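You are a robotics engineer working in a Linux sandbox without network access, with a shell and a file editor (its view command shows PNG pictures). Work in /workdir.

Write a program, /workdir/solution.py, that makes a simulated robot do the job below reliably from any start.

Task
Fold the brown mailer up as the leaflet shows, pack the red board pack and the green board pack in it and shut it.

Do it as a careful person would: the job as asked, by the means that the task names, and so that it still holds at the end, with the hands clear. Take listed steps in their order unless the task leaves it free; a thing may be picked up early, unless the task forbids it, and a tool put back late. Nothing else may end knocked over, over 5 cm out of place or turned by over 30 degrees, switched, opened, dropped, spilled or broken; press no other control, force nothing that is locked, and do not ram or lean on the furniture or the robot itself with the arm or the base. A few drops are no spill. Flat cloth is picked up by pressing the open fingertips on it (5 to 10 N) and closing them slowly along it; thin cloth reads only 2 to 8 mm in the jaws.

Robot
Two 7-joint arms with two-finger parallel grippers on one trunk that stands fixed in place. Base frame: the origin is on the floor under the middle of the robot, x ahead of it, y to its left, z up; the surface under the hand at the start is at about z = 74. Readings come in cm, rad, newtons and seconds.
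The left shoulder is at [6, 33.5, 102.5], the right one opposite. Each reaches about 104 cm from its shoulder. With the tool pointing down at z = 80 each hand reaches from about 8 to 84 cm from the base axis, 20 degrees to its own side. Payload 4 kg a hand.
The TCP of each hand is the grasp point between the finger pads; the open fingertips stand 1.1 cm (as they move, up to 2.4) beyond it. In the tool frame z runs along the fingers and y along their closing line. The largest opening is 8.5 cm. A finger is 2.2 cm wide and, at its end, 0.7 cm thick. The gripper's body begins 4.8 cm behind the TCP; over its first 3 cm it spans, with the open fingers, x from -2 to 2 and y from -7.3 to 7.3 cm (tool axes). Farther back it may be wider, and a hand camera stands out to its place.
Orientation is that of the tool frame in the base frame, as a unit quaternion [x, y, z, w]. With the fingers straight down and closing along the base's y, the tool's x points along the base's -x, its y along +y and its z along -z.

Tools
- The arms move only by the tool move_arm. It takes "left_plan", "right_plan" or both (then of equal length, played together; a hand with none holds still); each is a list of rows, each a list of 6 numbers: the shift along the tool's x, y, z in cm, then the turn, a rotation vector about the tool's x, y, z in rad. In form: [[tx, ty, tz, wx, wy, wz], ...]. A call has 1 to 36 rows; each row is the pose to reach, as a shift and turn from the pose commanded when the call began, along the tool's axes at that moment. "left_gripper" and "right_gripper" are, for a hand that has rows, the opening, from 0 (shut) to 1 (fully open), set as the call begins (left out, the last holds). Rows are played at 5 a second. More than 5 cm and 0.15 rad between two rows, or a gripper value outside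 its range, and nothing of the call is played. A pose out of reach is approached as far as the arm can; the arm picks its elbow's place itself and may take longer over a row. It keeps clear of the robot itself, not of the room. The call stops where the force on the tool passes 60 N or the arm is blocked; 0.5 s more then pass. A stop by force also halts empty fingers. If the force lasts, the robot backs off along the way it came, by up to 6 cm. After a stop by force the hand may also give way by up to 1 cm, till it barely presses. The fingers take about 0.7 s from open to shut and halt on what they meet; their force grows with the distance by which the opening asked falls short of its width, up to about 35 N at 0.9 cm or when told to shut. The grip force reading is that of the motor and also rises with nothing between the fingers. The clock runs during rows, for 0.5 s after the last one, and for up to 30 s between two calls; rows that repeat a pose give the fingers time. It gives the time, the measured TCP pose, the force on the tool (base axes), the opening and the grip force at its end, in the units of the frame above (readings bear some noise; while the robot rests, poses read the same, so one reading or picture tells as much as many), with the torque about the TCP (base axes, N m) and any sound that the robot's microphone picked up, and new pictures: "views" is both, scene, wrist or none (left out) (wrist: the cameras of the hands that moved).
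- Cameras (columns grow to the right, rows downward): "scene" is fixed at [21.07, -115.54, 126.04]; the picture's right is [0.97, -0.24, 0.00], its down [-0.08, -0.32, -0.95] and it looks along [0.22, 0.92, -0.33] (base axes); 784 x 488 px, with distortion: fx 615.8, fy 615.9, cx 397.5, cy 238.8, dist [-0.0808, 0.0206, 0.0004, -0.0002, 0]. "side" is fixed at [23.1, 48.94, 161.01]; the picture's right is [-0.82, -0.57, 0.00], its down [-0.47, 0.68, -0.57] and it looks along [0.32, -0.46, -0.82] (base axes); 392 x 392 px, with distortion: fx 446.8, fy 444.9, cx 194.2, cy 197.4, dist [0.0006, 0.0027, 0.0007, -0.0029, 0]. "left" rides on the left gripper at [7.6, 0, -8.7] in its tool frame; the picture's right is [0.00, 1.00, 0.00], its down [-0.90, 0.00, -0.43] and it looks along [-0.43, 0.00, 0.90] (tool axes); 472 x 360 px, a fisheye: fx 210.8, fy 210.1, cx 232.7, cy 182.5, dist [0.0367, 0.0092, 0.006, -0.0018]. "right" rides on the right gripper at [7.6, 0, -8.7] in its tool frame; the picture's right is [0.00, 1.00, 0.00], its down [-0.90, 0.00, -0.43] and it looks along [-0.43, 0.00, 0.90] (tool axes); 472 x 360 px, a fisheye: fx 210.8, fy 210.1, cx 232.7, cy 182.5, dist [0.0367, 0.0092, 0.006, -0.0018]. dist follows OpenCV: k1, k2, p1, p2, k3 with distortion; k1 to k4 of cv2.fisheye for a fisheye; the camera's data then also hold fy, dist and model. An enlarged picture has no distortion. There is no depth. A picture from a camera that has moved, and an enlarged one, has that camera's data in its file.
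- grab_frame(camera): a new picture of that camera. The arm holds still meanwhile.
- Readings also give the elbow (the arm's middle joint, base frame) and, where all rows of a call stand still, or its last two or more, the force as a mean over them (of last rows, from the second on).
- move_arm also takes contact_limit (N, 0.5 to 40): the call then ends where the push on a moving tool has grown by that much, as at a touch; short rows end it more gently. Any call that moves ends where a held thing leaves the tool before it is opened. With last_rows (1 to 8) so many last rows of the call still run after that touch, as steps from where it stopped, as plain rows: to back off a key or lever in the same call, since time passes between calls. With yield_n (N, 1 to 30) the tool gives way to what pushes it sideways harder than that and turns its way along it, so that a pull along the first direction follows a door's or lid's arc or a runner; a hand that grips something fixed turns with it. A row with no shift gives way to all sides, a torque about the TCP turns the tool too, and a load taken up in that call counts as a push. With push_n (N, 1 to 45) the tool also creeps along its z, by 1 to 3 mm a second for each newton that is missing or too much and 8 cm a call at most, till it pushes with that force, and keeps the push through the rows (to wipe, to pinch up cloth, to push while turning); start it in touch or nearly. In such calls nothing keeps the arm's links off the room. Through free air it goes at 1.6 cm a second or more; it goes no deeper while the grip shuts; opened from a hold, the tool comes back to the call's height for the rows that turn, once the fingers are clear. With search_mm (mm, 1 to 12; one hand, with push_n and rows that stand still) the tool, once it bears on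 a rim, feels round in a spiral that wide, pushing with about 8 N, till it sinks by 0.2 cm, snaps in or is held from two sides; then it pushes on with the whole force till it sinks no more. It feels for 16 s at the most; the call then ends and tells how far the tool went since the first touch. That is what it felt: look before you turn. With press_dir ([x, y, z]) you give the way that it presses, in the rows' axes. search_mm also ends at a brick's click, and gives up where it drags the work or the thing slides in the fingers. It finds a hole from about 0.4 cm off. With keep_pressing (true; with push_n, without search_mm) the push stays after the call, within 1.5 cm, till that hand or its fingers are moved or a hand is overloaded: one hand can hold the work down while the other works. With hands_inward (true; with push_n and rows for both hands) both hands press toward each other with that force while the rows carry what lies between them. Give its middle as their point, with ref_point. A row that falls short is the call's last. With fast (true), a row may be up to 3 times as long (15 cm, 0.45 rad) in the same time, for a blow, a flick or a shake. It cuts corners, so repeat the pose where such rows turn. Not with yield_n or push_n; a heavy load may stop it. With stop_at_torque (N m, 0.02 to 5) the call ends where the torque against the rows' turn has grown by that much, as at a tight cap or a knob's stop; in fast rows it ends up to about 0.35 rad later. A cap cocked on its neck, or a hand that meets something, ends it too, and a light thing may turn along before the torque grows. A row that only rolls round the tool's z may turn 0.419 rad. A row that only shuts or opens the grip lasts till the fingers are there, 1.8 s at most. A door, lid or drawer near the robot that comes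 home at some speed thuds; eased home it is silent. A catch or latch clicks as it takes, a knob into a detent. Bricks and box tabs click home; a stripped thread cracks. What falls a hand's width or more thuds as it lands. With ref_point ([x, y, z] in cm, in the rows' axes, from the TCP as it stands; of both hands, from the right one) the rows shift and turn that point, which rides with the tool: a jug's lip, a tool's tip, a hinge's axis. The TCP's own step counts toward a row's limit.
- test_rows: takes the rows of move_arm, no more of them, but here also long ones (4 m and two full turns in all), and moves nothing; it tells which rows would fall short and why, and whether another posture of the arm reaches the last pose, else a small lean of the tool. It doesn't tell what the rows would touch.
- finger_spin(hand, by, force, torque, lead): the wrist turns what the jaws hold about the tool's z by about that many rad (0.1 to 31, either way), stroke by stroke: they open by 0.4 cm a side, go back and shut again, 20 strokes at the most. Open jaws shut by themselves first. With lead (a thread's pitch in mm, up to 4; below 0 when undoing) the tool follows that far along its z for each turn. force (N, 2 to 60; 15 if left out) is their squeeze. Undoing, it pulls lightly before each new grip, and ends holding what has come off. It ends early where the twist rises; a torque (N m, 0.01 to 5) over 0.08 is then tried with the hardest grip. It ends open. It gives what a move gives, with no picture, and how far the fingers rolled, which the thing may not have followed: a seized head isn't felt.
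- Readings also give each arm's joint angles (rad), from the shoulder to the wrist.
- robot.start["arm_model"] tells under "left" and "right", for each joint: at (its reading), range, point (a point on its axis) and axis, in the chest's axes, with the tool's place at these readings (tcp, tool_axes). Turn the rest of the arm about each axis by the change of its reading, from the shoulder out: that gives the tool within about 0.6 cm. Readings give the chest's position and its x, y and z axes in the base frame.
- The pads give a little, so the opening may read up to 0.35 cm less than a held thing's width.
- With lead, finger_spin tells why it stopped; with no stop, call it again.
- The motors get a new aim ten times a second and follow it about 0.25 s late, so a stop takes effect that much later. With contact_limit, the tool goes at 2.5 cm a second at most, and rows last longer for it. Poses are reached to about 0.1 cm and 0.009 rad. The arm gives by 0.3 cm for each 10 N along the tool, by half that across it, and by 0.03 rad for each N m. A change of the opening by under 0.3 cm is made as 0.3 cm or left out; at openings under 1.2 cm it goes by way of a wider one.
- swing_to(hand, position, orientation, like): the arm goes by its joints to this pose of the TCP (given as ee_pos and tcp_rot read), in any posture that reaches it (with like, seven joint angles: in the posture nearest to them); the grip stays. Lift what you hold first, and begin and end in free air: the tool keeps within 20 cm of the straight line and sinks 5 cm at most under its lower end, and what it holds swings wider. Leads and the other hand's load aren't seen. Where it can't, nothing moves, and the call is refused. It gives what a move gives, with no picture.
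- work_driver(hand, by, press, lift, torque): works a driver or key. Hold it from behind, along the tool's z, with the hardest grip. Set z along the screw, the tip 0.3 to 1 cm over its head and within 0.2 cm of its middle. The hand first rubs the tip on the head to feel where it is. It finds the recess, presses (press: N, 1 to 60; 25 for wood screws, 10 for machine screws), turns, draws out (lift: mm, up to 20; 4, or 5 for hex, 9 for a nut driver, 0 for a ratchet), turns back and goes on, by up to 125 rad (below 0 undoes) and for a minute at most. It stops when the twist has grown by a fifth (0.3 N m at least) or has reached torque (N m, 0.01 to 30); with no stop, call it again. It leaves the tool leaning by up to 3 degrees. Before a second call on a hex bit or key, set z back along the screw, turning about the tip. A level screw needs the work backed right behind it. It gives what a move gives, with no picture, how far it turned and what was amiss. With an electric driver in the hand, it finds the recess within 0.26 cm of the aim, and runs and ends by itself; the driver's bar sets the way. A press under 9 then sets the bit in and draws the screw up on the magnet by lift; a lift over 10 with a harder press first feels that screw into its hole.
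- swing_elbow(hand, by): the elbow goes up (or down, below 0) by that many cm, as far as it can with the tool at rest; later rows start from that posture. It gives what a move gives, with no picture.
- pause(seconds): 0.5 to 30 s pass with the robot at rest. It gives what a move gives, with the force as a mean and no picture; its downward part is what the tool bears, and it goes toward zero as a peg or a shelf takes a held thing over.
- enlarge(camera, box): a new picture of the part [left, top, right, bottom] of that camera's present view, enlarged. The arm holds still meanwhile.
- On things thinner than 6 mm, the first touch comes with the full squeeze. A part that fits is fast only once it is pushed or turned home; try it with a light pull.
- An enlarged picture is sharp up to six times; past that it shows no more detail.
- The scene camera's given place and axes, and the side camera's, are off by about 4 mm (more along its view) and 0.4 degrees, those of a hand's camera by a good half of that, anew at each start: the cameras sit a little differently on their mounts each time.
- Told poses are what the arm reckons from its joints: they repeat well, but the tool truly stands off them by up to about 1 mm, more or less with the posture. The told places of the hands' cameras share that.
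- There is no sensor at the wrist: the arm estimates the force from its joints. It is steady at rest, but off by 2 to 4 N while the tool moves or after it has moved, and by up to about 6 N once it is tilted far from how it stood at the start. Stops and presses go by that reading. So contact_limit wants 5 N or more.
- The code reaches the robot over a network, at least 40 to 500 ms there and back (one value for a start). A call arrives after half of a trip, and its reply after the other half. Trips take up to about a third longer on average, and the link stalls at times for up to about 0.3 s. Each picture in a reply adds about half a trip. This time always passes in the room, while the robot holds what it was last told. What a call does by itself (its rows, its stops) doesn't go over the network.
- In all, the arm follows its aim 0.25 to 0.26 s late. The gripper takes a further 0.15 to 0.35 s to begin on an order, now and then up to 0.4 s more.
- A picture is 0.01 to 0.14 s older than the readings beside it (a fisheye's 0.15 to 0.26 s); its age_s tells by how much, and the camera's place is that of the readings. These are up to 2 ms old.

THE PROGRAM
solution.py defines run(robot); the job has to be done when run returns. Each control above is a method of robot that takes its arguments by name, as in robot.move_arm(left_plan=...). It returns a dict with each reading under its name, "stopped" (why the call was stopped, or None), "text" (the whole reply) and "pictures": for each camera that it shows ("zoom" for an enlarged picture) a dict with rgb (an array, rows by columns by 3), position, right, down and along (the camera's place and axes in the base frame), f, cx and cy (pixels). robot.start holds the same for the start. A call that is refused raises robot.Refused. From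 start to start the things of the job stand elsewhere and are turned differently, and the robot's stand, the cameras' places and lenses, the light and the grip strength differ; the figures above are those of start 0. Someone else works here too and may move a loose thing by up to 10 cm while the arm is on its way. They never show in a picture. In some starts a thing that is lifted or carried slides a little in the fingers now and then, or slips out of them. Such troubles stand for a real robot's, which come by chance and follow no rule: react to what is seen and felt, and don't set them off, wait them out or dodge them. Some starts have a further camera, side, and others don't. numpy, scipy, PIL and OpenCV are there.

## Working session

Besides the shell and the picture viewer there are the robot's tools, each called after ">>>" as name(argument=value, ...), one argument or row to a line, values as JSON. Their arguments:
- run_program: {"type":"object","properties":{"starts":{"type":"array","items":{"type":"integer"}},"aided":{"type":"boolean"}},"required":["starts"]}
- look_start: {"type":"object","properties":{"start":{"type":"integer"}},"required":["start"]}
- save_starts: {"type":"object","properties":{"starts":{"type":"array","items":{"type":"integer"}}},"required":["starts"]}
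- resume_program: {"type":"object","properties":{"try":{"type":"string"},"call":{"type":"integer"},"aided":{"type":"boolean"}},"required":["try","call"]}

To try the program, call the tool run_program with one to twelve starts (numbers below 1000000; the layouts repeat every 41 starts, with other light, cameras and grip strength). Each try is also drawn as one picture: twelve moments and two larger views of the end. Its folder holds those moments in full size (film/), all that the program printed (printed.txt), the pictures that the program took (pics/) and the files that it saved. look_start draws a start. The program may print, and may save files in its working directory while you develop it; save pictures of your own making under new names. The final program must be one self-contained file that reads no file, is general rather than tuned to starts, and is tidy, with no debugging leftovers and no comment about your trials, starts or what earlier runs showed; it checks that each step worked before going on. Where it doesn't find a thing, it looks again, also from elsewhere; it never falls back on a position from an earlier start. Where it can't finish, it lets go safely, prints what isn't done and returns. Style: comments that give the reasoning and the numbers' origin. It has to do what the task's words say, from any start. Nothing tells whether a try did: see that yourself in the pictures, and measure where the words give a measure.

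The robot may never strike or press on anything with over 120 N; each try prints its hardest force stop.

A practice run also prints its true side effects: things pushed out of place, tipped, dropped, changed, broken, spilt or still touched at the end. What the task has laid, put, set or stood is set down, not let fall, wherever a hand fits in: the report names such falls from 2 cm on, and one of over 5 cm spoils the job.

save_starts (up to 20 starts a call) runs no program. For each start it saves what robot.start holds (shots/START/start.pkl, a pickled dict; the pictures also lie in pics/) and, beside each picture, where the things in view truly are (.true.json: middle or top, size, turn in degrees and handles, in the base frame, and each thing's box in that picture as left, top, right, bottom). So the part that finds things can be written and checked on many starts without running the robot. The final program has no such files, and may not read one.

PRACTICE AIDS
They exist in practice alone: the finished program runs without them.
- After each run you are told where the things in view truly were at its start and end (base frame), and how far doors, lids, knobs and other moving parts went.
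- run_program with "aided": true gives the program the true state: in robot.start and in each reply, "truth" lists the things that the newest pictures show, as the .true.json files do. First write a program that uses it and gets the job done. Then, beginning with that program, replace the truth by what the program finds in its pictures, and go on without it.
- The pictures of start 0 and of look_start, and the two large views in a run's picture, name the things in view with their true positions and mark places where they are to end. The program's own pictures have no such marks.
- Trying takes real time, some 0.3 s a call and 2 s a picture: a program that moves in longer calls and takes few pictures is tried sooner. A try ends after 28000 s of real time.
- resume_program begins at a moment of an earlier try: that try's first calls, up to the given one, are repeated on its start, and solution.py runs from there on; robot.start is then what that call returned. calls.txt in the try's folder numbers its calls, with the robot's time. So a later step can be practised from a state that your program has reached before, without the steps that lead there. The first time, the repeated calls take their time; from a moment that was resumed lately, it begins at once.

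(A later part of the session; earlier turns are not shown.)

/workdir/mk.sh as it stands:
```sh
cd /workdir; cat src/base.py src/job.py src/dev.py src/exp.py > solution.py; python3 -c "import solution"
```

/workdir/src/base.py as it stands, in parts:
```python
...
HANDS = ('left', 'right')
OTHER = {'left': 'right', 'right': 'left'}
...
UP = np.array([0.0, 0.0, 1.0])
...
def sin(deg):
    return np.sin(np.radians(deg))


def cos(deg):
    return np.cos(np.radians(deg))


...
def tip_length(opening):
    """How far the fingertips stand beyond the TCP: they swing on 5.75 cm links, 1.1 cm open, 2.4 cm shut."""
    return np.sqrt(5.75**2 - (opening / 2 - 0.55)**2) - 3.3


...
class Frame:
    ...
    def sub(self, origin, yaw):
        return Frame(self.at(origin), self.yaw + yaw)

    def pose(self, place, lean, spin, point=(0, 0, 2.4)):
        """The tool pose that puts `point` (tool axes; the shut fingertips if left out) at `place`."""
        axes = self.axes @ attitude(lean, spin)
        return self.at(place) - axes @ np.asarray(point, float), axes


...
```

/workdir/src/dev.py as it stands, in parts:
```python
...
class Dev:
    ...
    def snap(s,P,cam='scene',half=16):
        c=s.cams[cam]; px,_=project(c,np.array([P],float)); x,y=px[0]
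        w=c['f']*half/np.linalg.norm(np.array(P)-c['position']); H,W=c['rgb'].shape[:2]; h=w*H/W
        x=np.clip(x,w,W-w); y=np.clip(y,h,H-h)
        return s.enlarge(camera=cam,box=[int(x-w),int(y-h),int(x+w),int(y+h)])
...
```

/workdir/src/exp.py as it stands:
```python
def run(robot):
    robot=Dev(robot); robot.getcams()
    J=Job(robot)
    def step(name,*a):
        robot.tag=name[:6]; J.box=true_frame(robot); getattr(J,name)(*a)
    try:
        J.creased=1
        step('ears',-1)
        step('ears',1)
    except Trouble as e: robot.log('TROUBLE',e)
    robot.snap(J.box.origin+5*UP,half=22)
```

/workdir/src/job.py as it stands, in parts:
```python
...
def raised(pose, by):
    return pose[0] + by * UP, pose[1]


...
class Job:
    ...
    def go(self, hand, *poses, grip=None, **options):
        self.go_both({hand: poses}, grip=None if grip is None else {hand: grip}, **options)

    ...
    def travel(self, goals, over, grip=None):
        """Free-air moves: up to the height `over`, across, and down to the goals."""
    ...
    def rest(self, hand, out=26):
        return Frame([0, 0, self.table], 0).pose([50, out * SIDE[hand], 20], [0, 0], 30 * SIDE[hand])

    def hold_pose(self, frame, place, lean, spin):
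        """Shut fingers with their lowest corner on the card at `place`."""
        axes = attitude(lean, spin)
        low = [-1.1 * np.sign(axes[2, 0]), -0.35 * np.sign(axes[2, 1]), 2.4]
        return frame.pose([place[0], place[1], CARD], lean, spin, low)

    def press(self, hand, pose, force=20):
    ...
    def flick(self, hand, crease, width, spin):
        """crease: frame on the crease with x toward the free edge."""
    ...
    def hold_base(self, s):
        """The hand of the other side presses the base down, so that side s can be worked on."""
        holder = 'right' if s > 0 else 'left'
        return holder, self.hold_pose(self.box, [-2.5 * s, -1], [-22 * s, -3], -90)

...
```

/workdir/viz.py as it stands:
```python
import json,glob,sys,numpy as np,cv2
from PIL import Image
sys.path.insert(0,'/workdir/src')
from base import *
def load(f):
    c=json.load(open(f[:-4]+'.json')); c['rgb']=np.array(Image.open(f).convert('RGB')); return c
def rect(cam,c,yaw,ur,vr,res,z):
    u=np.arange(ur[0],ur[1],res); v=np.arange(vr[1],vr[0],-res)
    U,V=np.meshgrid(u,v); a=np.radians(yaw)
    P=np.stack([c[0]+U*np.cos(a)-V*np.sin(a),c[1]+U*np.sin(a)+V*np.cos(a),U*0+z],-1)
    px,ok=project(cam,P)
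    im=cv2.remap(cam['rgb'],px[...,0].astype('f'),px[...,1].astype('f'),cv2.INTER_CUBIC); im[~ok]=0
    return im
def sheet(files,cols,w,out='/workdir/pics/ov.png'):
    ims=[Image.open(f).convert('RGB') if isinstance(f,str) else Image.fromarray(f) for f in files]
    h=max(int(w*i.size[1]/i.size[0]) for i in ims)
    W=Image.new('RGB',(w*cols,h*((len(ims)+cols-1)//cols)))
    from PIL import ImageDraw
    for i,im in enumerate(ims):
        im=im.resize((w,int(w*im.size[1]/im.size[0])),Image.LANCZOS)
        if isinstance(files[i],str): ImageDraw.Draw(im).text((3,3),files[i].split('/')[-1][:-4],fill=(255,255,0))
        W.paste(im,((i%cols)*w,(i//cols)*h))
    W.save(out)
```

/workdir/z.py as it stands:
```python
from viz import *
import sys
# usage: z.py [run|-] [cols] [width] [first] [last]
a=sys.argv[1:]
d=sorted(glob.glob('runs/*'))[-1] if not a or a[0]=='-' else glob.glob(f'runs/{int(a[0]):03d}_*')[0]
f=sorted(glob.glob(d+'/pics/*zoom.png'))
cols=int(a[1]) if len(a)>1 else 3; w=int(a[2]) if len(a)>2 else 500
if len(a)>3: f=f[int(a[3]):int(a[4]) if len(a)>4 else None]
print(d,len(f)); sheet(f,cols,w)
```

View /workdir/pics/ov.png

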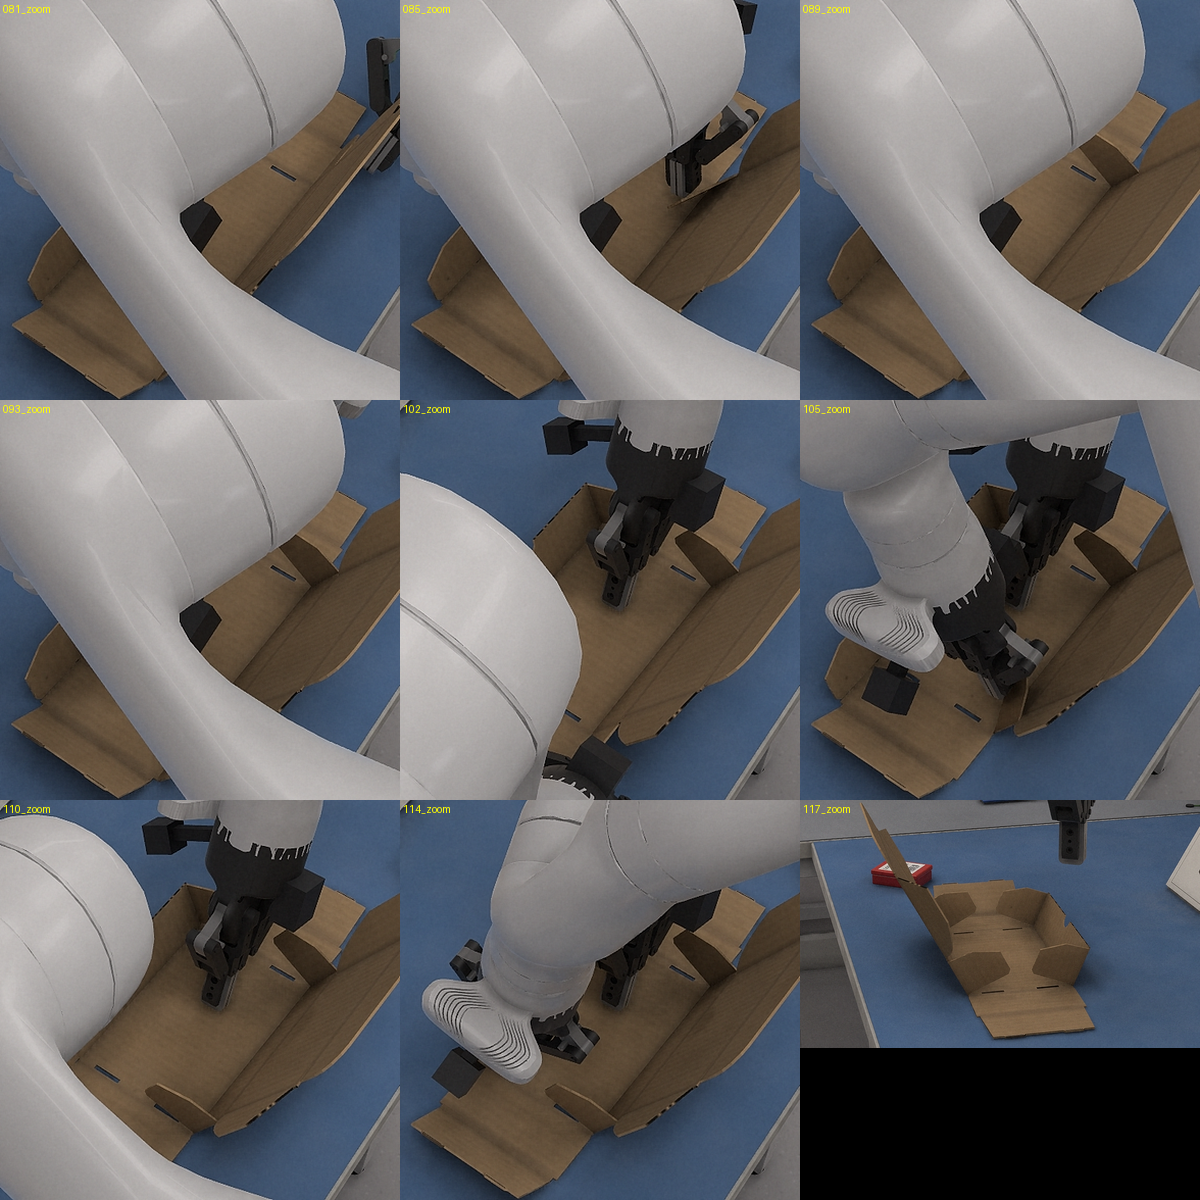

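```bash
cd /workdir && python3 - <<'E'
s=open('src/job.py').read()
s=s.replace("self.hold_pose(self.box, [-2.5 * s, -1], [-22 * s, -3], -90)","self.hold_pose(self.box, [-3.2 * s, -0.8], [-22 * s, -6], -90)")
s+='''
    def side_wall(self, s):
        box = self.box
        holder, hold = self.hold_base(s)
        hand = OTHER[holder]
        crease = box.sub([8.84 * s, -0.5, 0], 90 - 90 * s)
        spin = -90 * s

        def outer(x, z, lean, gap, thick=0):
            """The inner edge of the outer finger's tip at (x, z)."""
            return crease.pose([x, 0, z], [lean, -6 * s], spin, [0, (gap / 2 + thick) * sin(spin), tip_length(gap)])

        self.travel({holder: raised(hold, 1.5), hand: crease.pose([11.7, 0, 3], [0, 0], 0)}, 8, grip={hand: 0, holder: 0})
        self.press(holder, hold)
        if s != self.creased:
            self.flick(hand, crease.sub([5.17, 0, 0], 0), 4.54, 0)
        self.go(hand, outer(11, 2, 35, 0, 0.35), outer(10.2, 0.35, 35, 0, 0.35))
        self.go(hand, outer(8.8, 0.35, 35, 0, 0.35), outer(7.8, 1.2, 42, 0, 0.35), step=0.8)
        self.go(hand, *[outer(7.2 * cos(a), 7.2 * sin(a), 50, 0) for a in (25, 40, 55, 70)], step=1.5)
        self.robot.snap(box.origin + 3 * UP)
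        self.go(hand, outer(0.6, 6.3, 50, 0), step=1.5)
        self.go(hand, self.arms.pose[hand], grip=4, hold=2)
        self.go(hand, outer(0.3, 3.6, 50, 4), step=0.7)
        self.robot.snap(box.origin + 3 * UP)
        self.go(hand, outer(0.3, 3.6, 30, 4), step=0.7, swing=0.07)
        self.go(hand, outer(0.3, 3.6, 15, 4), step=0.7, swing=0.07)
        self.robot.snap(box.origin + 3 * UP)
        self.go(hand, outer(0.4, 2.6, 10, 4), step=0.4, swing=0.07)
        self.robot.snap(box.origin + 3 * UP)
        for z, lean, gap in ((2.6, 8, 2.8), (1.8, 4, 2.0), (1.5, 0, 1.3)):
            self.go(hand, outer(0.2, z, lean, gap), step=0.4)
            self.go(hand, self.arms.pose[hand], grip=gap, hold=1)
        self.robot.snap(box.origin + 3 * UP)
        self.go(hand, outer(0.1, 1.5, 0, 0.65), grip=0, hold=3)
        self.go(hand, self.arms.pose[hand], grip=2.5, hold=2)
        self.go(hand, raised(self.arms.pose[hand], 6))
        self.travel({h: self.rest(h) for h in HANDS}, 9)
'''
open('src/job.py','w').write(s)
s=open('src/exp.py').read()
s=s.replace('''        step('ears',-1)
        step('ears',1)
''','''        step('side_wall',1)
''')
open('src/exp.py','w').write(s)
E
sh mk.sh; tail -2 runs/015_start0/calls.txt
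```

```text
89 183.7 s move_arm
90 184.0 s enlarge
```

>>> resume_program(
  try="015_start0",
  call=89,
  aided=true,
)

```text
start 0: the program ran to its end; ended at 231 s after 30 calls; force stops 0; side effects: none; picture: runs/016_start0/film.png
truly, at the start (base frame, cm): brown mailer middle [47.8, -4.2, 74.1], turned -96.0 degrees; red board pack middle [43.7, 27.6, 75.0], turned 54.0 degrees; brown mailer inside top [48.2, -4.2, 74.2], turned -96.0 degrees; green board pack middle [41.0, -28.1, 75.0], turned -8.0 degrees; brown mailer right inner wall middle [46.0, -20.4, 74.1], turned to 0.0 degrees (shut 90.0, open 0.0); brown mailer right wall top middle [46.3, -17.9, 74.1], turned to 0.0 degrees (shut 90.0, open 0.0); brown mailer right outer wall middle [46.6, -15.3, 74.1], turned to -0.0 degrees (shut 90.0, open 0.0); brown mailer right back ear middle [54.4, -16.0, 74.1], turned to 0.0 degrees (shut 90.0, open 0.0); brown mailer right front ear middle [38.9, -14.3, 74.1], turned to -0.0 degrees (shut 90.0, open 0.0); brown mailer right lid wing middle [62.7, -15.6, 74.1], turned to 0.0 degrees (shut 90.0, open 0.0); brown mailer back wall middle [55.7, -5.0, 74.1], turned to -0.0 degrees (shut 90.0, open 0.0); brown mailer left inner wall middle [49.6, 12.0, 74.1], turned to 0.0 degrees (shut 90.0, open 0.0); brown mailer left front ear middle [41.3, 7.6, 74.1], turned to -0.0 degrees (shut 90.0, open 0.0); brown mailer left wall top middle [49.3, 9.5, 74.1], turned to 0.0 degrees (shut 90.0, open 0.0); brown mailer left outer wall middle [49.0, 7.0, 74.1], turned to -0.0 degrees (shut 90.0, open 0.0); brown mailer front wall middle [40.0, -3.3, 74.1], turned to 0.0 degrees (shut 90.0, open 0.0)
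truly, at the end (base frame, cm): brown mailer middle [50.4, -0.9, 74.1], turned 88.0 degrees; red board pack middle [43.7, 27.6, 75.0], turned 54.0 degrees; brown mailer inside top [50.0, -0.9, 74.2], turned 88.0 degrees; green board pack middle [41.0, -28.1, 75.0], turned -8.0 degrees; brown mailer left lid wing middle [40.7, -10.0, 83.9], turned to 34.0 degrees (shut 90.0, open 0.0); brown mailer right lid wing middle [40.6, 9.1, 83.6], turned to 9.2 degrees (shut 90.0, open 0.0); brown mailer right inner wall middle [50.8, 12.2, 77.2], turned to 92.2 degrees (shut 90.0, open 0.0); brown mailer left inner wall middle [49.9, -17.2, 74.2], turned to 0.0 degrees (shut 90.0, open 0.0); brown mailer left wall top middle [50.0, -14.7, 74.1], turned to 1.2 degrees (shut 90.0, open 0.0); brown mailer right wall top middle [50.8, 12.8, 75.0], turned to 7.6 degrees (shut 90.0, open 0.0); brown mailer left front ear middle [54.4, -9.8, 77.1], turned to 86.3 degrees (shut 90.0, open 0.0); brown mailer left back ear middle [45.7, -9.6, 77.1], turned to 84.0 degrees (shut 90.0, open 0.0); brown mailer left outer wall middle [50.1, -12.1, 74.1], turned to 0.0 degrees (shut 90.0, open 0.0); brown mailer right back ear middle [46.3, 8.1, 77.1], turned to 84.4 degrees (shut 90.0, open 0.0); brown mailer right outer wall middle [50.7, 10.3, 74.5], turned to 10.0 degrees (shut 90.0, open 0.0); brown mailer right front ear middle [54.9, 7.8, 77.1], turned to 84.5 degrees (shut 90.0, open 0.0)
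truly, parts that move: brown mailer right inner wall turns from 90 (shut) to 0 (open) degrees: 0 at the start, 0 to 155.9 on the way, 92.2 at the end; brown mailer right wall top turns from 90 (shut) to 0 (open) degrees: 0 at the start, 0 to 19.4 on the way, 7.6 at the end; brown mailer right outer wall turns from 90 (shut) to 0 (open) degrees: -0 at the start, -0 to 53.5 on the way, 10 at the end; brown mailer right back ear turns from 90 (shut) to 0 (open) degrees: 0 at the start, -0.6 to 158.6 on the way, 84.4 at the end; brown mailer right front ear turns from 90 (shut) to 0 (open) degrees: -0 at the start, -1 to 158.9 on the way, 84.5 at the end; brown mailer right lid wing turns from 90 (shut) to 0 (open) degrees: 0 at the start, 0 to 9.2 on the way, 9.2 at the end; brown mailer back wall turns from 90 (shut) to 0 (open) degrees: -0 at the start, -0 to 78.2 on the way, 63.7 at the end; brown mailer left inner wall turns from 90 (shut) to 0 (open) degrees: 0 at the start, 0 to 0 on the way, 0 at the end
```

```bash
cd /workdir && ./lg - ; python3 z.py - 3 500
```

```text
0 star  L[2,-1,-1] R[-1,-1,1] | [50.3,-0.9,74.1] y88 lbe84 lfe86 rbe84 rfe84 lt1 rt7 ri32 lw34 rw9
3 side_w L[1,-1,-1] R[-2,0,0] | [50.3,-0.9,74.1] y88 F67 B63 L-1 lbe84 lfe86 rfe84 lt1 rt7 ri32 lw34
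4 side_w L[0,-1,-1] R[-4,0,6] | [50.3,-0.9,74.1] y88 F67 B63 L-1 lbe84 lfe86 rfe84 lt1 rt7 ri32
5 side_w L[0,-1,-1] R[-7,-4,19] | [50.3,-0.9,74.1] y88 F67 B63 L-1 lbe84 lfe86 rfe84 lt1 rt7 ri32
6 side_w L[1,0,-1] R[-7,-4,19] | [50.3,-0.9,74.1] y88 F67 B63 lbe84 lfe86 rbe84 rfe84 lt1 rt7 ri32
7 side_w L[1,2,0] R[-7,-4,20] | [50.3,-0.9,74.1] y88 F67 B63 lbe84 lfe86 rbe84 rfe84 lt1 ro4 rt9 ri38
8 side_w L[1,2,0] R[-7,-4,19] | [50.3,-0.9,74.1] y88 F67 B63 lbe84 lfe86 rbe84 rfe84 lt1 ro46 rt14 ri53 rw9
10 side_w L[0,1,2] R[-7,-3,19] | [50.3,-0.9,74.1] y88 F67 B63 lbe84 lfe86 rbe84 rfe84 lt1 ro54 rt19 ri69 rw9
11 side_w L[0,2,1] o4.02 R[-7,-3,19] | [50.3,-0.9,74.1] y88 F67 B63 lbe84 lfe86 rbe84 rfe84 lt1 ro30 rt19 ri93 rw9
12 side_w L[0,2,2] o4.02 R[-7,-3,19] | [50.4,-0.9,74.1] y88 F67 B64 lbe84 lfe86 rbe94 rfe94 lt1 ro30 rt16 ri130 rw9
14 side_w L[0,1,0] o4.02 R[-6,-3,19] | [50.4,-0.9,74.1] y88 F67 B64 lbe84 lfe86 rbe86 rfe86 lt1 ro20 rt14 ri130 rw9
15 side_w L[-1,0,0] o4.02 R[-6,-3,19] | [50.4,-0.9,74.1] y88 F67 B64 lbe84 lfe86 rbe85 rfe85 lt1 ro20 rt13 ri129 rw9
17 side_w L[0,0,0] o4.02 R[-6,-3,19] | [50.4,-0.9,74.1] y88 F67 B64 lbe84 lfe86 rbe84 rfe84 lt1 ro15 rt14 ri142 rw9
19 side_w L[0,-1,0] o4.02 R[-6,-3,19] | [50.4,-0.9,74.1] y88 F67 B64 lbe84 lfe86 rbe84 rfe84 lt1 ro13 rt13 ri140 rw9
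20 side_w L[0,-1,0] o2.81 R[-6,-3,19] | [50.4,-0.9,74.1] y88 F67 B64 lbe84 lfe86 rbe87 rfe87 lt1 ro21 rt14 ri141 rw9
21 side_w L[-1,0,1] o2.81 R[-6,-3,19] | [50.4,-0.9,74.1] y88 F67 B64 lbe84 lfe86 rbe84 rfe84 lt1 ro12 rt13 ri151 rw9
22 side_w L[0,-1,0] o1.99 R[-6,-3,18] | [50.4,-0.9,74.1] y88 F67 B64 lbe84 lfe86 rbe84 rfe85 lt1 ro17 rt13 ri152 rw9
23 side_w L[0,0,0] o1.99 R[-6,-2,18] | [50.4,-0.9,74.1] y88 F67 B64 lbe84 lfe86 rbe84 rfe84 lt1 ro14 rt13 ri156 rw9
24 side_w L[2,0,0] o1.33 R[-6,-3,18] | [50.4,-0.9,74.1] y88 F67 B64 lbe84 lfe86 rbe84 rfe85 lt1 ro16 rt13 ri156 rw9
26 side_w L[1,0,-1] o0.2 R[-6,-2,18] | [50.4,-0.9,74.1] y88 F67 B64 lbe84 lfe86 rbe84 rfe90 lt1 ro13 rt13 ri153 rw9
27 side_w L[-2,-3,1] o2.57 R[-6,-2,18] | [50.4,-0.9,74.1] y88 F67 B64 lbe84 lfe86 rbe84 rfe84 lt1 rt9 ri152 rw9
28 side_w L[1,-1,0] o2.5 R[-5,-2,18] | [50.4,-0.9,74.1] y88 F67 B64 lbe84 lfe86 rbe84 rfe84 lt1 ro10 rt8 ri93 rw9
29 side_w L[1,0,0] o2.5 R[-3,1,1] | [50.4,-0.9,74.1] y88 lbe84 lfe86 rbe84 rfe84 lt1 ro10 rt8 ri92 lw34 rw9
runs/016_start0 6
```

View /workdir/pics/ov.png

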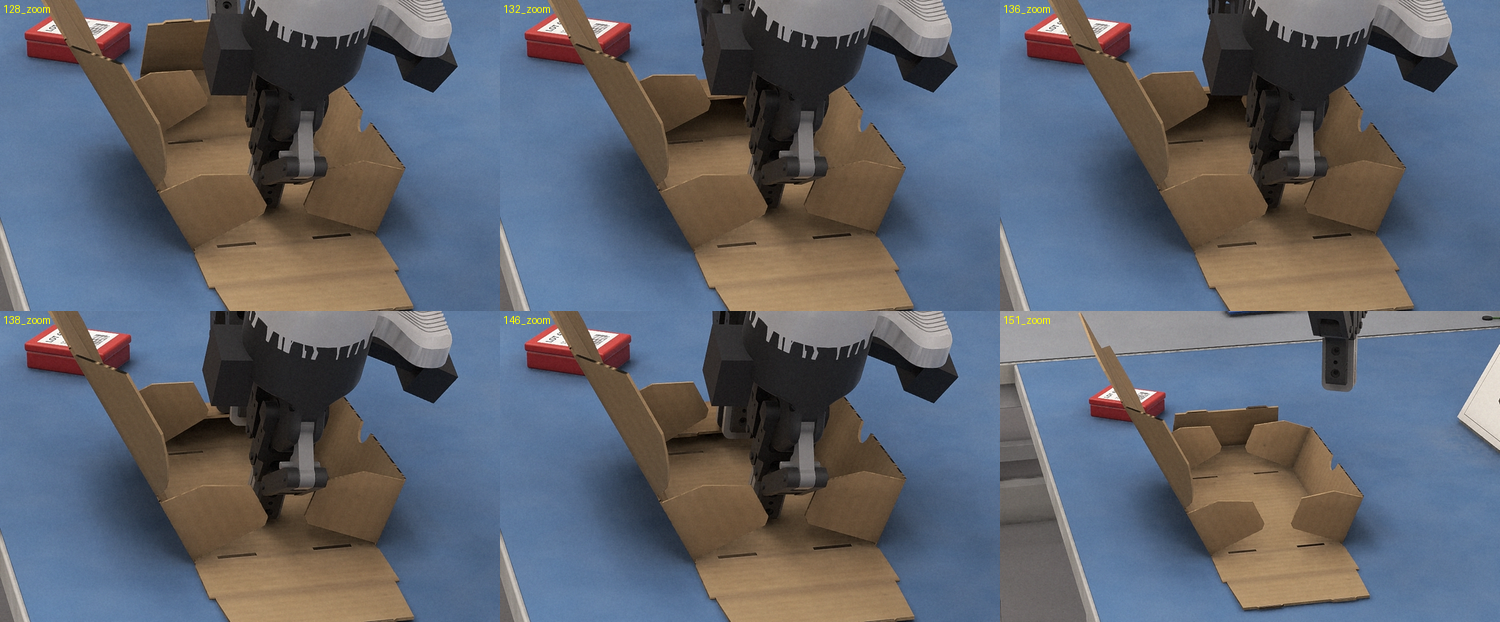

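```bash
cd /workdir && python3 - <<'E'
s=open('src/job.py').read()
old=s[s.index("        self.go(hand, *[outer(7.2 * cos(a)"):s.index("        self.go(hand, outer(0.3, 3.6, 30, 4)")]
new='''        self.go(hand, *[outer(r * cos(a), r * sin(a), 55, 0, -0.5) for r, a in ((7.2, 22), (7, 36), (5.5, 36), (3.6, 42), (3.6, 65), (3.6, 88))], step=1.5)
        self.go(hand, outer(4.5, 4.2, 55, 0), outer(7, 5, 55, 0), step=1.5)
        self.go(hand, outer(7.5, 2.5, 55, 4.3), grip=4.3, hold=2)
        self.go(hand, outer(4, 2.5, 55, 4.3), step=1)
        self.go(hand, outer(2, 2.6, 55, 4.3), step=1)
        self.go(hand, outer(0.3, 3.6, 50, 4.3), step=0.7)
'''
s=s.replace(old,new)
s=s.replace("outer(0.3, 3.6, 30, 4)","outer(0.3, 3.6, 30, 4.3)").replace("outer(0.3, 3.6, 15, 4)","outer(0.3, 3.6, 15, 4.3)").replace("outer(0.4, 2.6, 10, 4)","outer(0.4, 2.6, 10, 4.3)")
i=s.index("def side_wall")
s=s[:i]+s[i:].replace("self.robot.snap(box.origin + 3 * UP)","self.robot.enlarge(camera=hand, box=[116,120,356,300])")
open('src/job.py','w').write(s)
E
sh mk.sh
```

```text
(no output)
```

>>> resume_program(
  try="015_start0",
  call=89,
  aided=true,
)

```text
start 0: the program ran to its end; ended at 234 s after 30 calls; force stops 0; side effects: none; picture: runs/017_start0/film.png
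truly, at the start (base frame, cm): brown mailer middle [47.8, -4.2, 74.1], turned -96.0 degrees; red board pack middle [43.7, 27.6, 75.0], turned 54.0 degrees; brown mailer inside top [48.2, -4.2, 74.2], turned -96.0 degrees; green board pack middle [41.0, -28.1, 75.0], turned -8.0 degrees; brown mailer right inner wall middle [46.0, -20.4, 74.1], turned to 0.0 degrees (shut 90.0, open 0.0); brown mailer right wall top middle [46.3, -17.9, 74.1], turned to 0.0 degrees (shut 90.0, open 0.0); brown mailer right outer wall middle [46.6, -15.3, 74.1], turned to -0.0 degrees (shut 90.0, open 0.0); brown mailer right back ear middle [54.4, -16.0, 74.1], turned to 0.0 degrees (shut 90.0, open 0.0); brown mailer right front ear middle [38.9, -14.3, 74.1], turned to -0.0 degrees (shut 90.0, open 0.0); brown mailer right lid wing middle [62.7, -15.6, 74.1], turned to 0.0 degrees (shut 90.0, open 0.0); brown mailer back wall middle [55.7, -5.0, 74.1], turned to -0.0 degrees (shut 90.0, open 0.0); brown mailer left inner wall middle [49.6, 12.0, 74.1], turned to 0.0 degrees (shut 90.0, open 0.0); brown mailer left front ear middle [41.3, 7.6, 74.1], turned to -0.0 degrees (shut 90.0, open 0.0); brown mailer left wall top middle [49.3, 9.5, 74.1], turned to 0.0 degrees (shut 90.0, open 0.0); brown mailer left outer wall middle [49.0, 7.0, 74.1], turned to -0.0 degrees (shut 90.0, open 0.0); brown mailer front wall middle [40.0, -3.3, 74.1], turned to 0.0 degrees (shut 90.0, open 0.0)
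truly, at the end (base frame, cm): brown mailer middle [50.4, -0.9, 74.1], turned 88.0 degrees; red board pack middle [43.7, 27.6, 75.0], turned 54.0 degrees; brown mailer inside top [50.0, -0.9, 74.2], turned 88.0 degrees; green board pack middle [41.0, -28.1, 75.0], turned -8.0 degrees; brown mailer left lid wing middle [40.5, -10.0, 83.8], turned to 34.0 degrees (shut 90.0, open 0.0); brown mailer right lid wing middle [40.5, 9.1, 83.5], turned to 9.2 degrees (shut 90.0, open 0.0); brown mailer right inner wall middle [50.8, 13.5, 76.4], turned to 74.6 degrees (shut 90.0, open 0.0); brown mailer left inner wall middle [49.9, -17.2, 74.2], turned to 0.0 degrees (shut 90.0, open 0.0); brown mailer left wall top middle [50.0, -14.7, 74.1], turned to 1.2 degrees (shut 90.0, open 0.0); brown mailer left front ear middle [54.4, -9.8, 77.1], turned to 86.3 degrees (shut 90.0, open 0.0); brown mailer left back ear middle [45.7, -9.6, 77.2], turned to 84.0 degrees (shut 90.0, open 0.0); brown mailer right wall top middle [50.8, 12.9, 74.1], turned to 6.7 degrees (shut 90.0, open 0.0); brown mailer left outer wall middle [50.1, -12.1, 74.1], turned to 0.0 degrees (shut 90.0, open 0.0); brown mailer right back ear middle [46.2, 8.1, 77.2], turned to 84.3 degrees (shut 90.0, open 0.0); brown mailer right front ear middle [54.9, 7.8, 77.1], turned to 84.5 degrees (shut 90.0, open 0.0); brown mailer right outer wall middle [50.7, 10.3, 74.1], turned to 0.0 degrees (shut 90.0, open 0.0)
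truly, parts that move: brown mailer right inner wall turns from 90 (shut) to 0 (open) degrees: 0 at the start, 0 to 133.5 on the way, 74.6 at the end; brown mailer right wall top turns from 90 (shut) to 0 (open) degrees: 0 at the start, 0 to 14.8 on the way, 6.7 at the end; brown mailer right outer wall turns from 90 (shut) to 0 (open) degrees: -0 at the start, -0 to 4.1 on the way, 0 at the end; brown mailer right back ear turns from 90 (shut) to 0 (open) degrees: 0 at the start, 0 to 84.4 on the way, 84.3 at the end; brown mailer right front ear turns from 90 (shut) to 0 (open) degrees: -0 at the start, -0 to 89.6 on the way, 84.5 at the end; brown mailer right lid wing turns from 90 (shut) to 0 (open) degrees: 0 at the start, 0 to 9.2 on the way, 9.2 at the end; brown mailer back wall turns from 90 (shut) to 0 (open) degrees: -0 at the start, -0 to 62.7 on the way, 62.7 at the end; brown mailer left inner wall turns from 90 (shut) to 0 (open) degrees: 0 at the start, 0 to 0 on the way, 0 at the end
```

```bash
cd /workdir && ./lg - | sed 's/lbe84 lfe86//; s/lt1//'; python3 z.py - 2 500
```

```text
0 star  L[2,-1,-1] R[-1,-1,1] | [50.3,-0.9,74.1] y88  rbe84 rfe84  rt7 ri32 lw34 rw9
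3 side_w L[1,-1,-1] R[-2,0,0] | [50.3,-0.9,74.1] y88 F67 B63 L-1  rfe84  rt7 ri32 lw34
4 side_w L[0,-1,-1] R[-4,0,6] | [50.3,-0.9,74.1] y88 F67 B63 L-1  rfe84  rt7 ri32
5 side_w L[0,-1,-1] R[-7,-4,19] | [50.3,-0.9,74.1] y88 F67 B63 L-1  rfe84  rt7 ri32
6 side_w L[0,0,-1] R[-7,-4,19] | [50.3,-0.9,74.1] y88 F67 B63  rbe84 rfe84  rt7 ri32
7 side_w L[1,1,0] R[-7,-4,19] | [50.3,-0.9,74.1] y88 F67 B63  rbe84 rfe84  ro4 rt9 ri37
8 side_w L[0,2,1] R[-7,-4,19] | [50.3,-0.9,74.1] y88 F67 B63  rbe84 rfe86  ro1 rt15 ri133 rw9
9 side_w L[0,1,0] R[-7,-3,19] | [50.3,-0.9,74.1] y88 F67 B63  rbe84 rfe84  rt4 ri61
10 side_w L[0,2,0] o4.29 R[-6,-3,19] | [50.3,-0.9,74.1] y88 F67 B63  rbe84 rfe84  rt5 ri65
11 side_w L[0,2,0] o4.29 R[-6,-3,19] | [50.4,-0.9,74.1] y88 F67 B63  rbe84 rfe84  ro3 rt12 ri107 rw9
12 side_w L[1,1,1] o4.29 R[-6,-3,19] | [50.4,-0.9,74.1] y88 F67 B63  rbe84 rfe84  ro2 rt14 ri134 rw9
13 side_w L[1,1,1] o4.29 R[-6,-3,18] | [50.4,-0.9,74.1] y88 F67 B63  rbe84 rfe84  ro2 rt13 ri129 rw9
14 side_w L[0,0,-1] o4.29 R[-6,-3,18] | [50.4,-0.9,74.1] y88 F67 B63  rbe84 rfe84  rt7 ri75 rw9
15 side_w L[1,-1,-1] o4.29 R[-6,-2,18] | [50.4,-0.9,74.1] y88 F67 B63  rbe84 rfe85  rt7 ri75 rw9
17 side_w L[2,0,0] o4.29 R[-6,-3,18] | [50.4,-0.9,74.1] y88 F67 B63  rbe84 rfe84  rt7 ri75 rw9
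19 side_w L[0,0,-1] o4.29 R[-6,-3,18] | [50.4,-0.9,74.1] y88 F67 B63  rbe84 rfe84  rt7 ri75 rw9
20 side_w L[0,0,-1] o2.81 R[-6,-3,19] | [50.4,-0.9,74.1] y88 F67 B63  rbe84 rfe85  rt7 ri75 rw9
21 side_w L[0,-1,-1] o2.81 R[-6,-2,18] | [50.4,-0.9,74.1] y88 F67 B63  rbe84 rfe84  rt7 ri75 rw9
22 side_w L[1,0,-1] o1.99 R[-6,-3,18] | [50.4,-0.9,74.1] y88 F67 B63  rbe84 rfe84  rt7 ri75 rw9
23 side_w L[1,-1,0] o1.99 R[-6,-2,18] | [50.4,-0.9,74.1] y88 F67 B63  rbe84 rfe84  rt7 ri75 rw9
24 side_w L[0,-1,-1] o1.29 R[-6,-2,18] | [50.4,-0.9,74.1] y88 F67 B63  rbe84 rfe86  rt7 ri75 rw9
26 side_w L[0,0,-2] o0.2 R[-6,-2,18] | [50.4,-0.9,74.1] y88 F67 B63  rbe84 rfe90  rt7 ri75 rw9
27 side_w L[1,-1,0] o2.5 R[-6,-2,18] | [50.4,-0.9,74.1] y88 F67 B63  rbe84 rfe84  rt7 ri75 rw9
28 side_w L[-1,0,-1] o2.5 R[-6,-2,18] | [50.4,-0.9,74.1] y88 F67 B63  rbe84 rfe84  rt7 ri75 rw9
29 side_w L[1,-1,0] o2.5 R[-1,1,1] | [50.4,-0.9,74.1] y88  rbe84 rfe84  rt7 ri75 lw34 rw9
runs/017_start0 4
```

View /workdir/pics/ov.png

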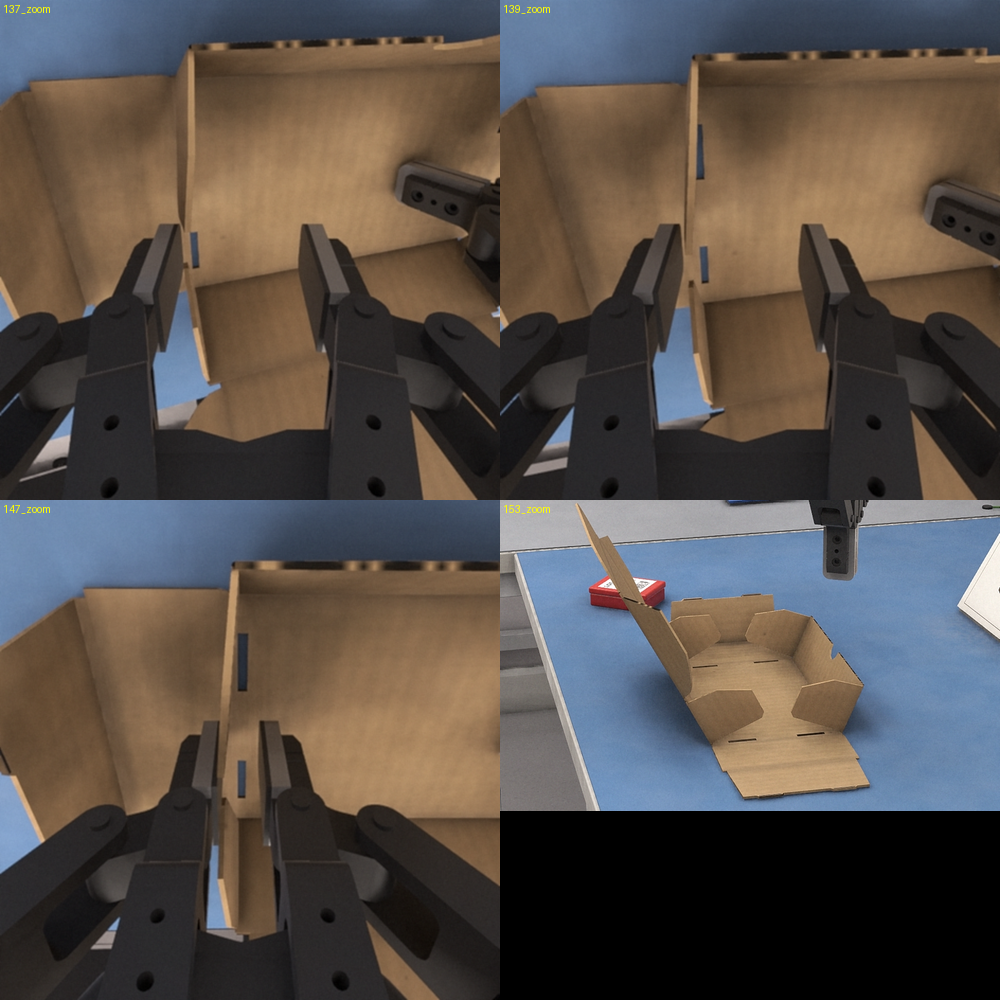

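```bash
cd /workdir && python3 - <<'E'
s=open('src/job.py').read()
old=s[s.index("        self.go(hand, *[outer(r * cos(a), r * sin(a), 55, 0, -0.5)"):s.index("        self.go(hand, outer(0.3, 3.6, 50, 4.3)")]
new='''        self.go(hand, *[outer((7.8 + a / 130) * cos(a), (7.8 + a / 130) * sin(a), 50, 0, -0.5) for a in (22, 36, 50, 65, 80, 92, 104)], step=1.5)
        self.go(hand, outer(3, 8, 55, 0), outer(7.5, 5.5, 55, 0), step=2)
        self.go(hand, outer(8, 1.8, 55, 4.3), grip=4.3, hold=2)
        self.go(hand, outer(4, 1.9, 55, 4.3), step=1)
        self.go(hand, outer(2, 2.5, 55, 4.3), step=1)
'''
s=s.replace(old,new)
open('src/job.py','w').write(s)
E
sh mk.sh
```

```text
(no output)
```

>>> resume_program(
  try="015_start0",
  call=89,
  aided=true,
)

```text
start 0: the program ran to its end; ended at 234 s after 30 calls; force stops 0; side effects: none; picture: runs/018_start0/film.png
truly, at the start (base frame, cm): brown mailer middle [47.8, -4.2, 74.1], turned -96.0 degrees; red board pack middle [43.7, 27.6, 75.0], turned 54.0 degrees; brown mailer inside top [48.2, -4.2, 74.2], turned -96.0 degrees; green board pack middle [41.0, -28.1, 75.0], turned -8.0 degrees; brown mailer right inner wall middle [46.0, -20.4, 74.1], turned to 0.0 degrees (shut 90.0, open 0.0); brown mailer right wall top middle [46.3, -17.9, 74.1], turned to 0.0 degrees (shut 90.0, open 0.0); brown mailer right outer wall middle [46.6, -15.3, 74.1], turned to -0.0 degrees (shut 90.0, open 0.0); brown mailer right back ear middle [54.4, -16.0, 74.1], turned to 0.0 degrees (shut 90.0, open 0.0); brown mailer right front ear middle [38.9, -14.3, 74.1], turned to -0.0 degrees (shut 90.0, open 0.0); brown mailer right lid wing middle [62.7, -15.6, 74.1], turned to 0.0 degrees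 (shut 90.0, open 0.0); brown mailer back wall middle [55.7, -5.0, 74.1], turned to -0.0 degrees (shut 90.0, open 0.0); brown mailer left inner wall middle [49.6, 12.0, 74.1], turned to 0.0 degrees (shut 90.0, open 0.0); brown mailer left front ear middle [41.3, 7.6, 74.1], turned to -0.0 degrees (shut 90.0, open 0.0); brown mailer left wall top middle [49.3, 9.5, 74.1], turned to 0.0 degrees (shut 90.0, open 0.0); brown mailer left outer wall middle [49.0, 7.0, 74.1], turned to -0.0 degrees (shut 90.0, open 0.0); brown mailer front wall middle [40.0, -3.3, 74.1], turned to 0.0 degrees (shut 90.0, open 0.0)
truly, at the end (base frame, cm): brown mailer middle [50.4, -0.9, 74.1], turned 88.0 degrees; red board pack middle [43.7, 27.6, 75.0], turned 54.0 degrees; brown mailer inside top [50.0, -0.9, 74.2], turned 88.0 degrees; green board pack middle [41.0, -28.1, 75.0], turned -8.0 degrees; brown mailer left lid wing middle [40.5, -10.0, 83.8], turned to 34.0 degrees (shut 90.0, open 0.0); brown mailer right lid wing middle [40.5, 9.1, 83.5], turned to 9.2 degrees (shut 90.0, open 0.0); brown mailer right inner wall middle [50.9, 14.7, 76.0], turned to 38.0 degrees (shut 90.0, open 0.0); brown mailer left inner wall middle [49.9, -17.2, 74.2], turned to 0.0 degrees (shut 90.0, open 0.0); brown mailer left wall top middle [50.0, -14.7, 74.1], turned to 1.2 degrees (shut 90.0, open 0.0); brown mailer right wall top middle [50.8, 12.9, 74.3], turned to 6.4 degrees (shut 90.0, open 0.0); brown mailer left back ear middle [45.7, -9.6, 77.2], turned to 84.0 degrees (shut 90.0, open 0.0); brown mailer left front ear middle [54.4, -9.7, 77.1], turned to 86.3 degrees (shut 90.0, open 0.0); brown mailer left outer wall middle [50.1, -12.1, 74.1], turned to 0.0 degrees (shut 90.0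, open 0.0); brown mailer right back ear middle [46.2, 8.1, 77.2], turned to 84.3 degrees (shut 90.0, open 0.0); brown mailer right front ear middle [54.9, 7.8, 77.1], turned to 84.5 degrees (shut 90.0, open 0.0); brown mailer right outer wall middle [50.7, 10.3, 74.2], turned to 2.2 degrees (shut 90.0, open 0.0)
truly, parts that move: brown mailer right inner wall turns from 90 (shut) to 0 (open) degrees: 0 at the start, 0 to 78.2 on the way, 38 at the end; brown mailer right wall top turns from 90 (shut) to 0 (open) degrees: 0 at the start, 0 to 9 on the way, 6.4 at the end; brown mailer right outer wall turns from 90 (shut) to 0 (open) degrees: -0 at the start, -0.2 to 4.2 on the way, 2.2 at the end; brown mailer right back ear turns from 90 (shut) to 0 (open) degrees: 0 at the start, 0 to 84.4 on the way, 84.3 at the end; brown mailer right front ear turns from 90 (shut) to 0 (open) degrees: -0 at the start, -0 to 90.6 on the way, 84.5 at the end; brown mailer right lid wing turns from 90 (shut) to 0 (open) degrees: 0 at the start, 0 to 9.2 on the way, 9.2 at the end; brown mailer back wall turns from 90 (shut) to 0 (open) degrees: -0 at the start, -0 to 62.7 on the way, 62.7 at the end; brown mailer left inner wall turns from 90 (shut) to 0 (open) degrees: 0 at the start, 0 to 0 on the way, 0 at the end
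```

```bash
cd /workdir && ./lg - | sed 's/lbe8. lfe8.//; s/lt1//'; python3 z.py - 2 500
```

```text
0 star  L[2,-1,-1] R[-1,-1,1] | [50.3,-0.9,74.1] y88  rbe84 rfe84  rt7 ri32 lw34 rw9
3 side_w L[2,-1,-1] R[-2,0,0] | [50.3,-0.9,74.1] y88 F67 B63 L-1  rfe84  rt7 ri32 lw34
4 side_w L[1,-1,-1] R[-3,-1,5] | [50.3,-0.9,74.1] y88 F67 B63 L-1  rfe84  rt7 ri32
5 side_w L[2,-1,-1] R[-8,-4,19] | [50.3,-0.9,74.1] y88 F67 B63 L-1  rfe84  rt7 ri32
6 side_w L[0,0,0] R[-8,-4,19] | [50.3,-0.9,74.1] y88 F67 B63  rbe84 rfe84  rt7 ri32
7 side_w L[-1,-1,0] R[-8,-5,19] | [50.3,-0.9,74.1] y88 F67 B63  rbe84 rfe84  ro4 rt9 ri38
8 side_w L[0,0,0] R[-8,-4,19] | [50.3,-0.9,74.1] y88 F67 B63  rbe84 rfe84  ro2 rt5 ri32 rw9
9 side_w L[0,1,0] R[-8,-4,19] | [50.3,-0.9,74.1] y88 F67 B63  rbe84 rfe84  ro2 rt5 ri32
10 side_w L[1,0,0] o4.33 R[-7,-4,19] | [50.4,-0.9,74.1] y88 F67 B63  rbe84 rfe84  ri14
11 side_w L[0,2,0] o4.33 R[-7,-4,19] | [50.4,-0.9,74.1] y88 F67 B63  rbe84 rfe84  rt3 ri24 rw9
12 side_w L[-6,17,15] o4.41 R[-7,-4,18] | [50.4,-0.9,74.1] y88 F67 B63  rbe84 rfe84  ri45 rw9
13 side_w L[-1,3,8] o4.29 R[-7,-4,18] | [50.4,-0.9,74.1] y88 F67 B63  rbe84 rfe84  rt7 ri78 rw9
14 side_w L[0,0,-1] o4.33 R[-7,-3,19] | [50.4,-0.9,74.1] y88 F67 B63  rbe84 rfe85  ro2 rt6 ri38 rw9
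15 side_w L[0,0,-1] o4.33 R[-7,-4,19] | [50.4,-0.9,74.1] y88 F67 B63  rbe84 rfe85  ro2 rt6 ri38 rw9
17 side_w L[0,0,0] o4.33 R[-7,-4,19] | [50.4,-0.9,74.1] y88 F67 B63  rbe84 rfe84  ro2 rt6 ri38 rw9
19 side_w L[1,0,-1] o4.33 R[-7,-4,19] | [50.4,-0.9,74.1] y88 F67 B63  rbe84 rfe84  ro2 rt6 ri38 rw9
20 side_w L[0,0,0] o2.81 R[-7,-3,19] | [50.4,-0.9,74.1] y88 F67 B63  rbe84 rfe86  ro2 rt6 ri38 rw9
21 side_w L[1,0,-1] o2.81 R[-6,-3,18] | [50.4,-0.9,74.1] y88 F67 B63  rbe84 rfe84  ro2 rt6 ri38 rw9
22 side_w L[1,1,-1] o1.99 R[-6,-3,18] | [50.4,-0.9,74.1] y88 F67 B63  rbe84 rfe86  ro2 rt6 ri38 rw9
23 side_w L[0,-1,-1] o1.99 R[-6,-3,19] | [50.4,-0.9,74.1] y88 F67 B63  rbe84 rfe85  ro2 rt6 ri38 rw9
24 side_w L[0,-1,-1] o1.33 R[-6,-3,18] | [50.4,-0.9,74.1] y88 F67 B63  rbe84 rfe87  ro2 rt6 ri38 rw9
26 side_w L[0,0,0] o0.2 R[-6,-3,18] | [50.4,-0.9,74.1] y88 F67 B63  rbe84 rfe91  ro2 rt6 ri38 rw9
27 side_w L[0,-1,0] o2.5 R[-6,-3,18] | [50.4,-0.9,74.1] y88 F67 B63  rbe84 rfe84  ro2 rt6 ri38 rw9
28 side_w L[0,0,-1] o2.5 R[-6,-3,18] | [50.4,-0.9,74.1] y88 F67 B63  rbe84 rfe84  ro2 rt6 ri38 rw9
29 side_w L[1,-2,0] o2.5 R[-1,0,1] | [50.4,-0.9,74.1] y88  rbe84 rfe84  ro2 rt6 ri38 lw34 rw9
runs/018_start0 4
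```

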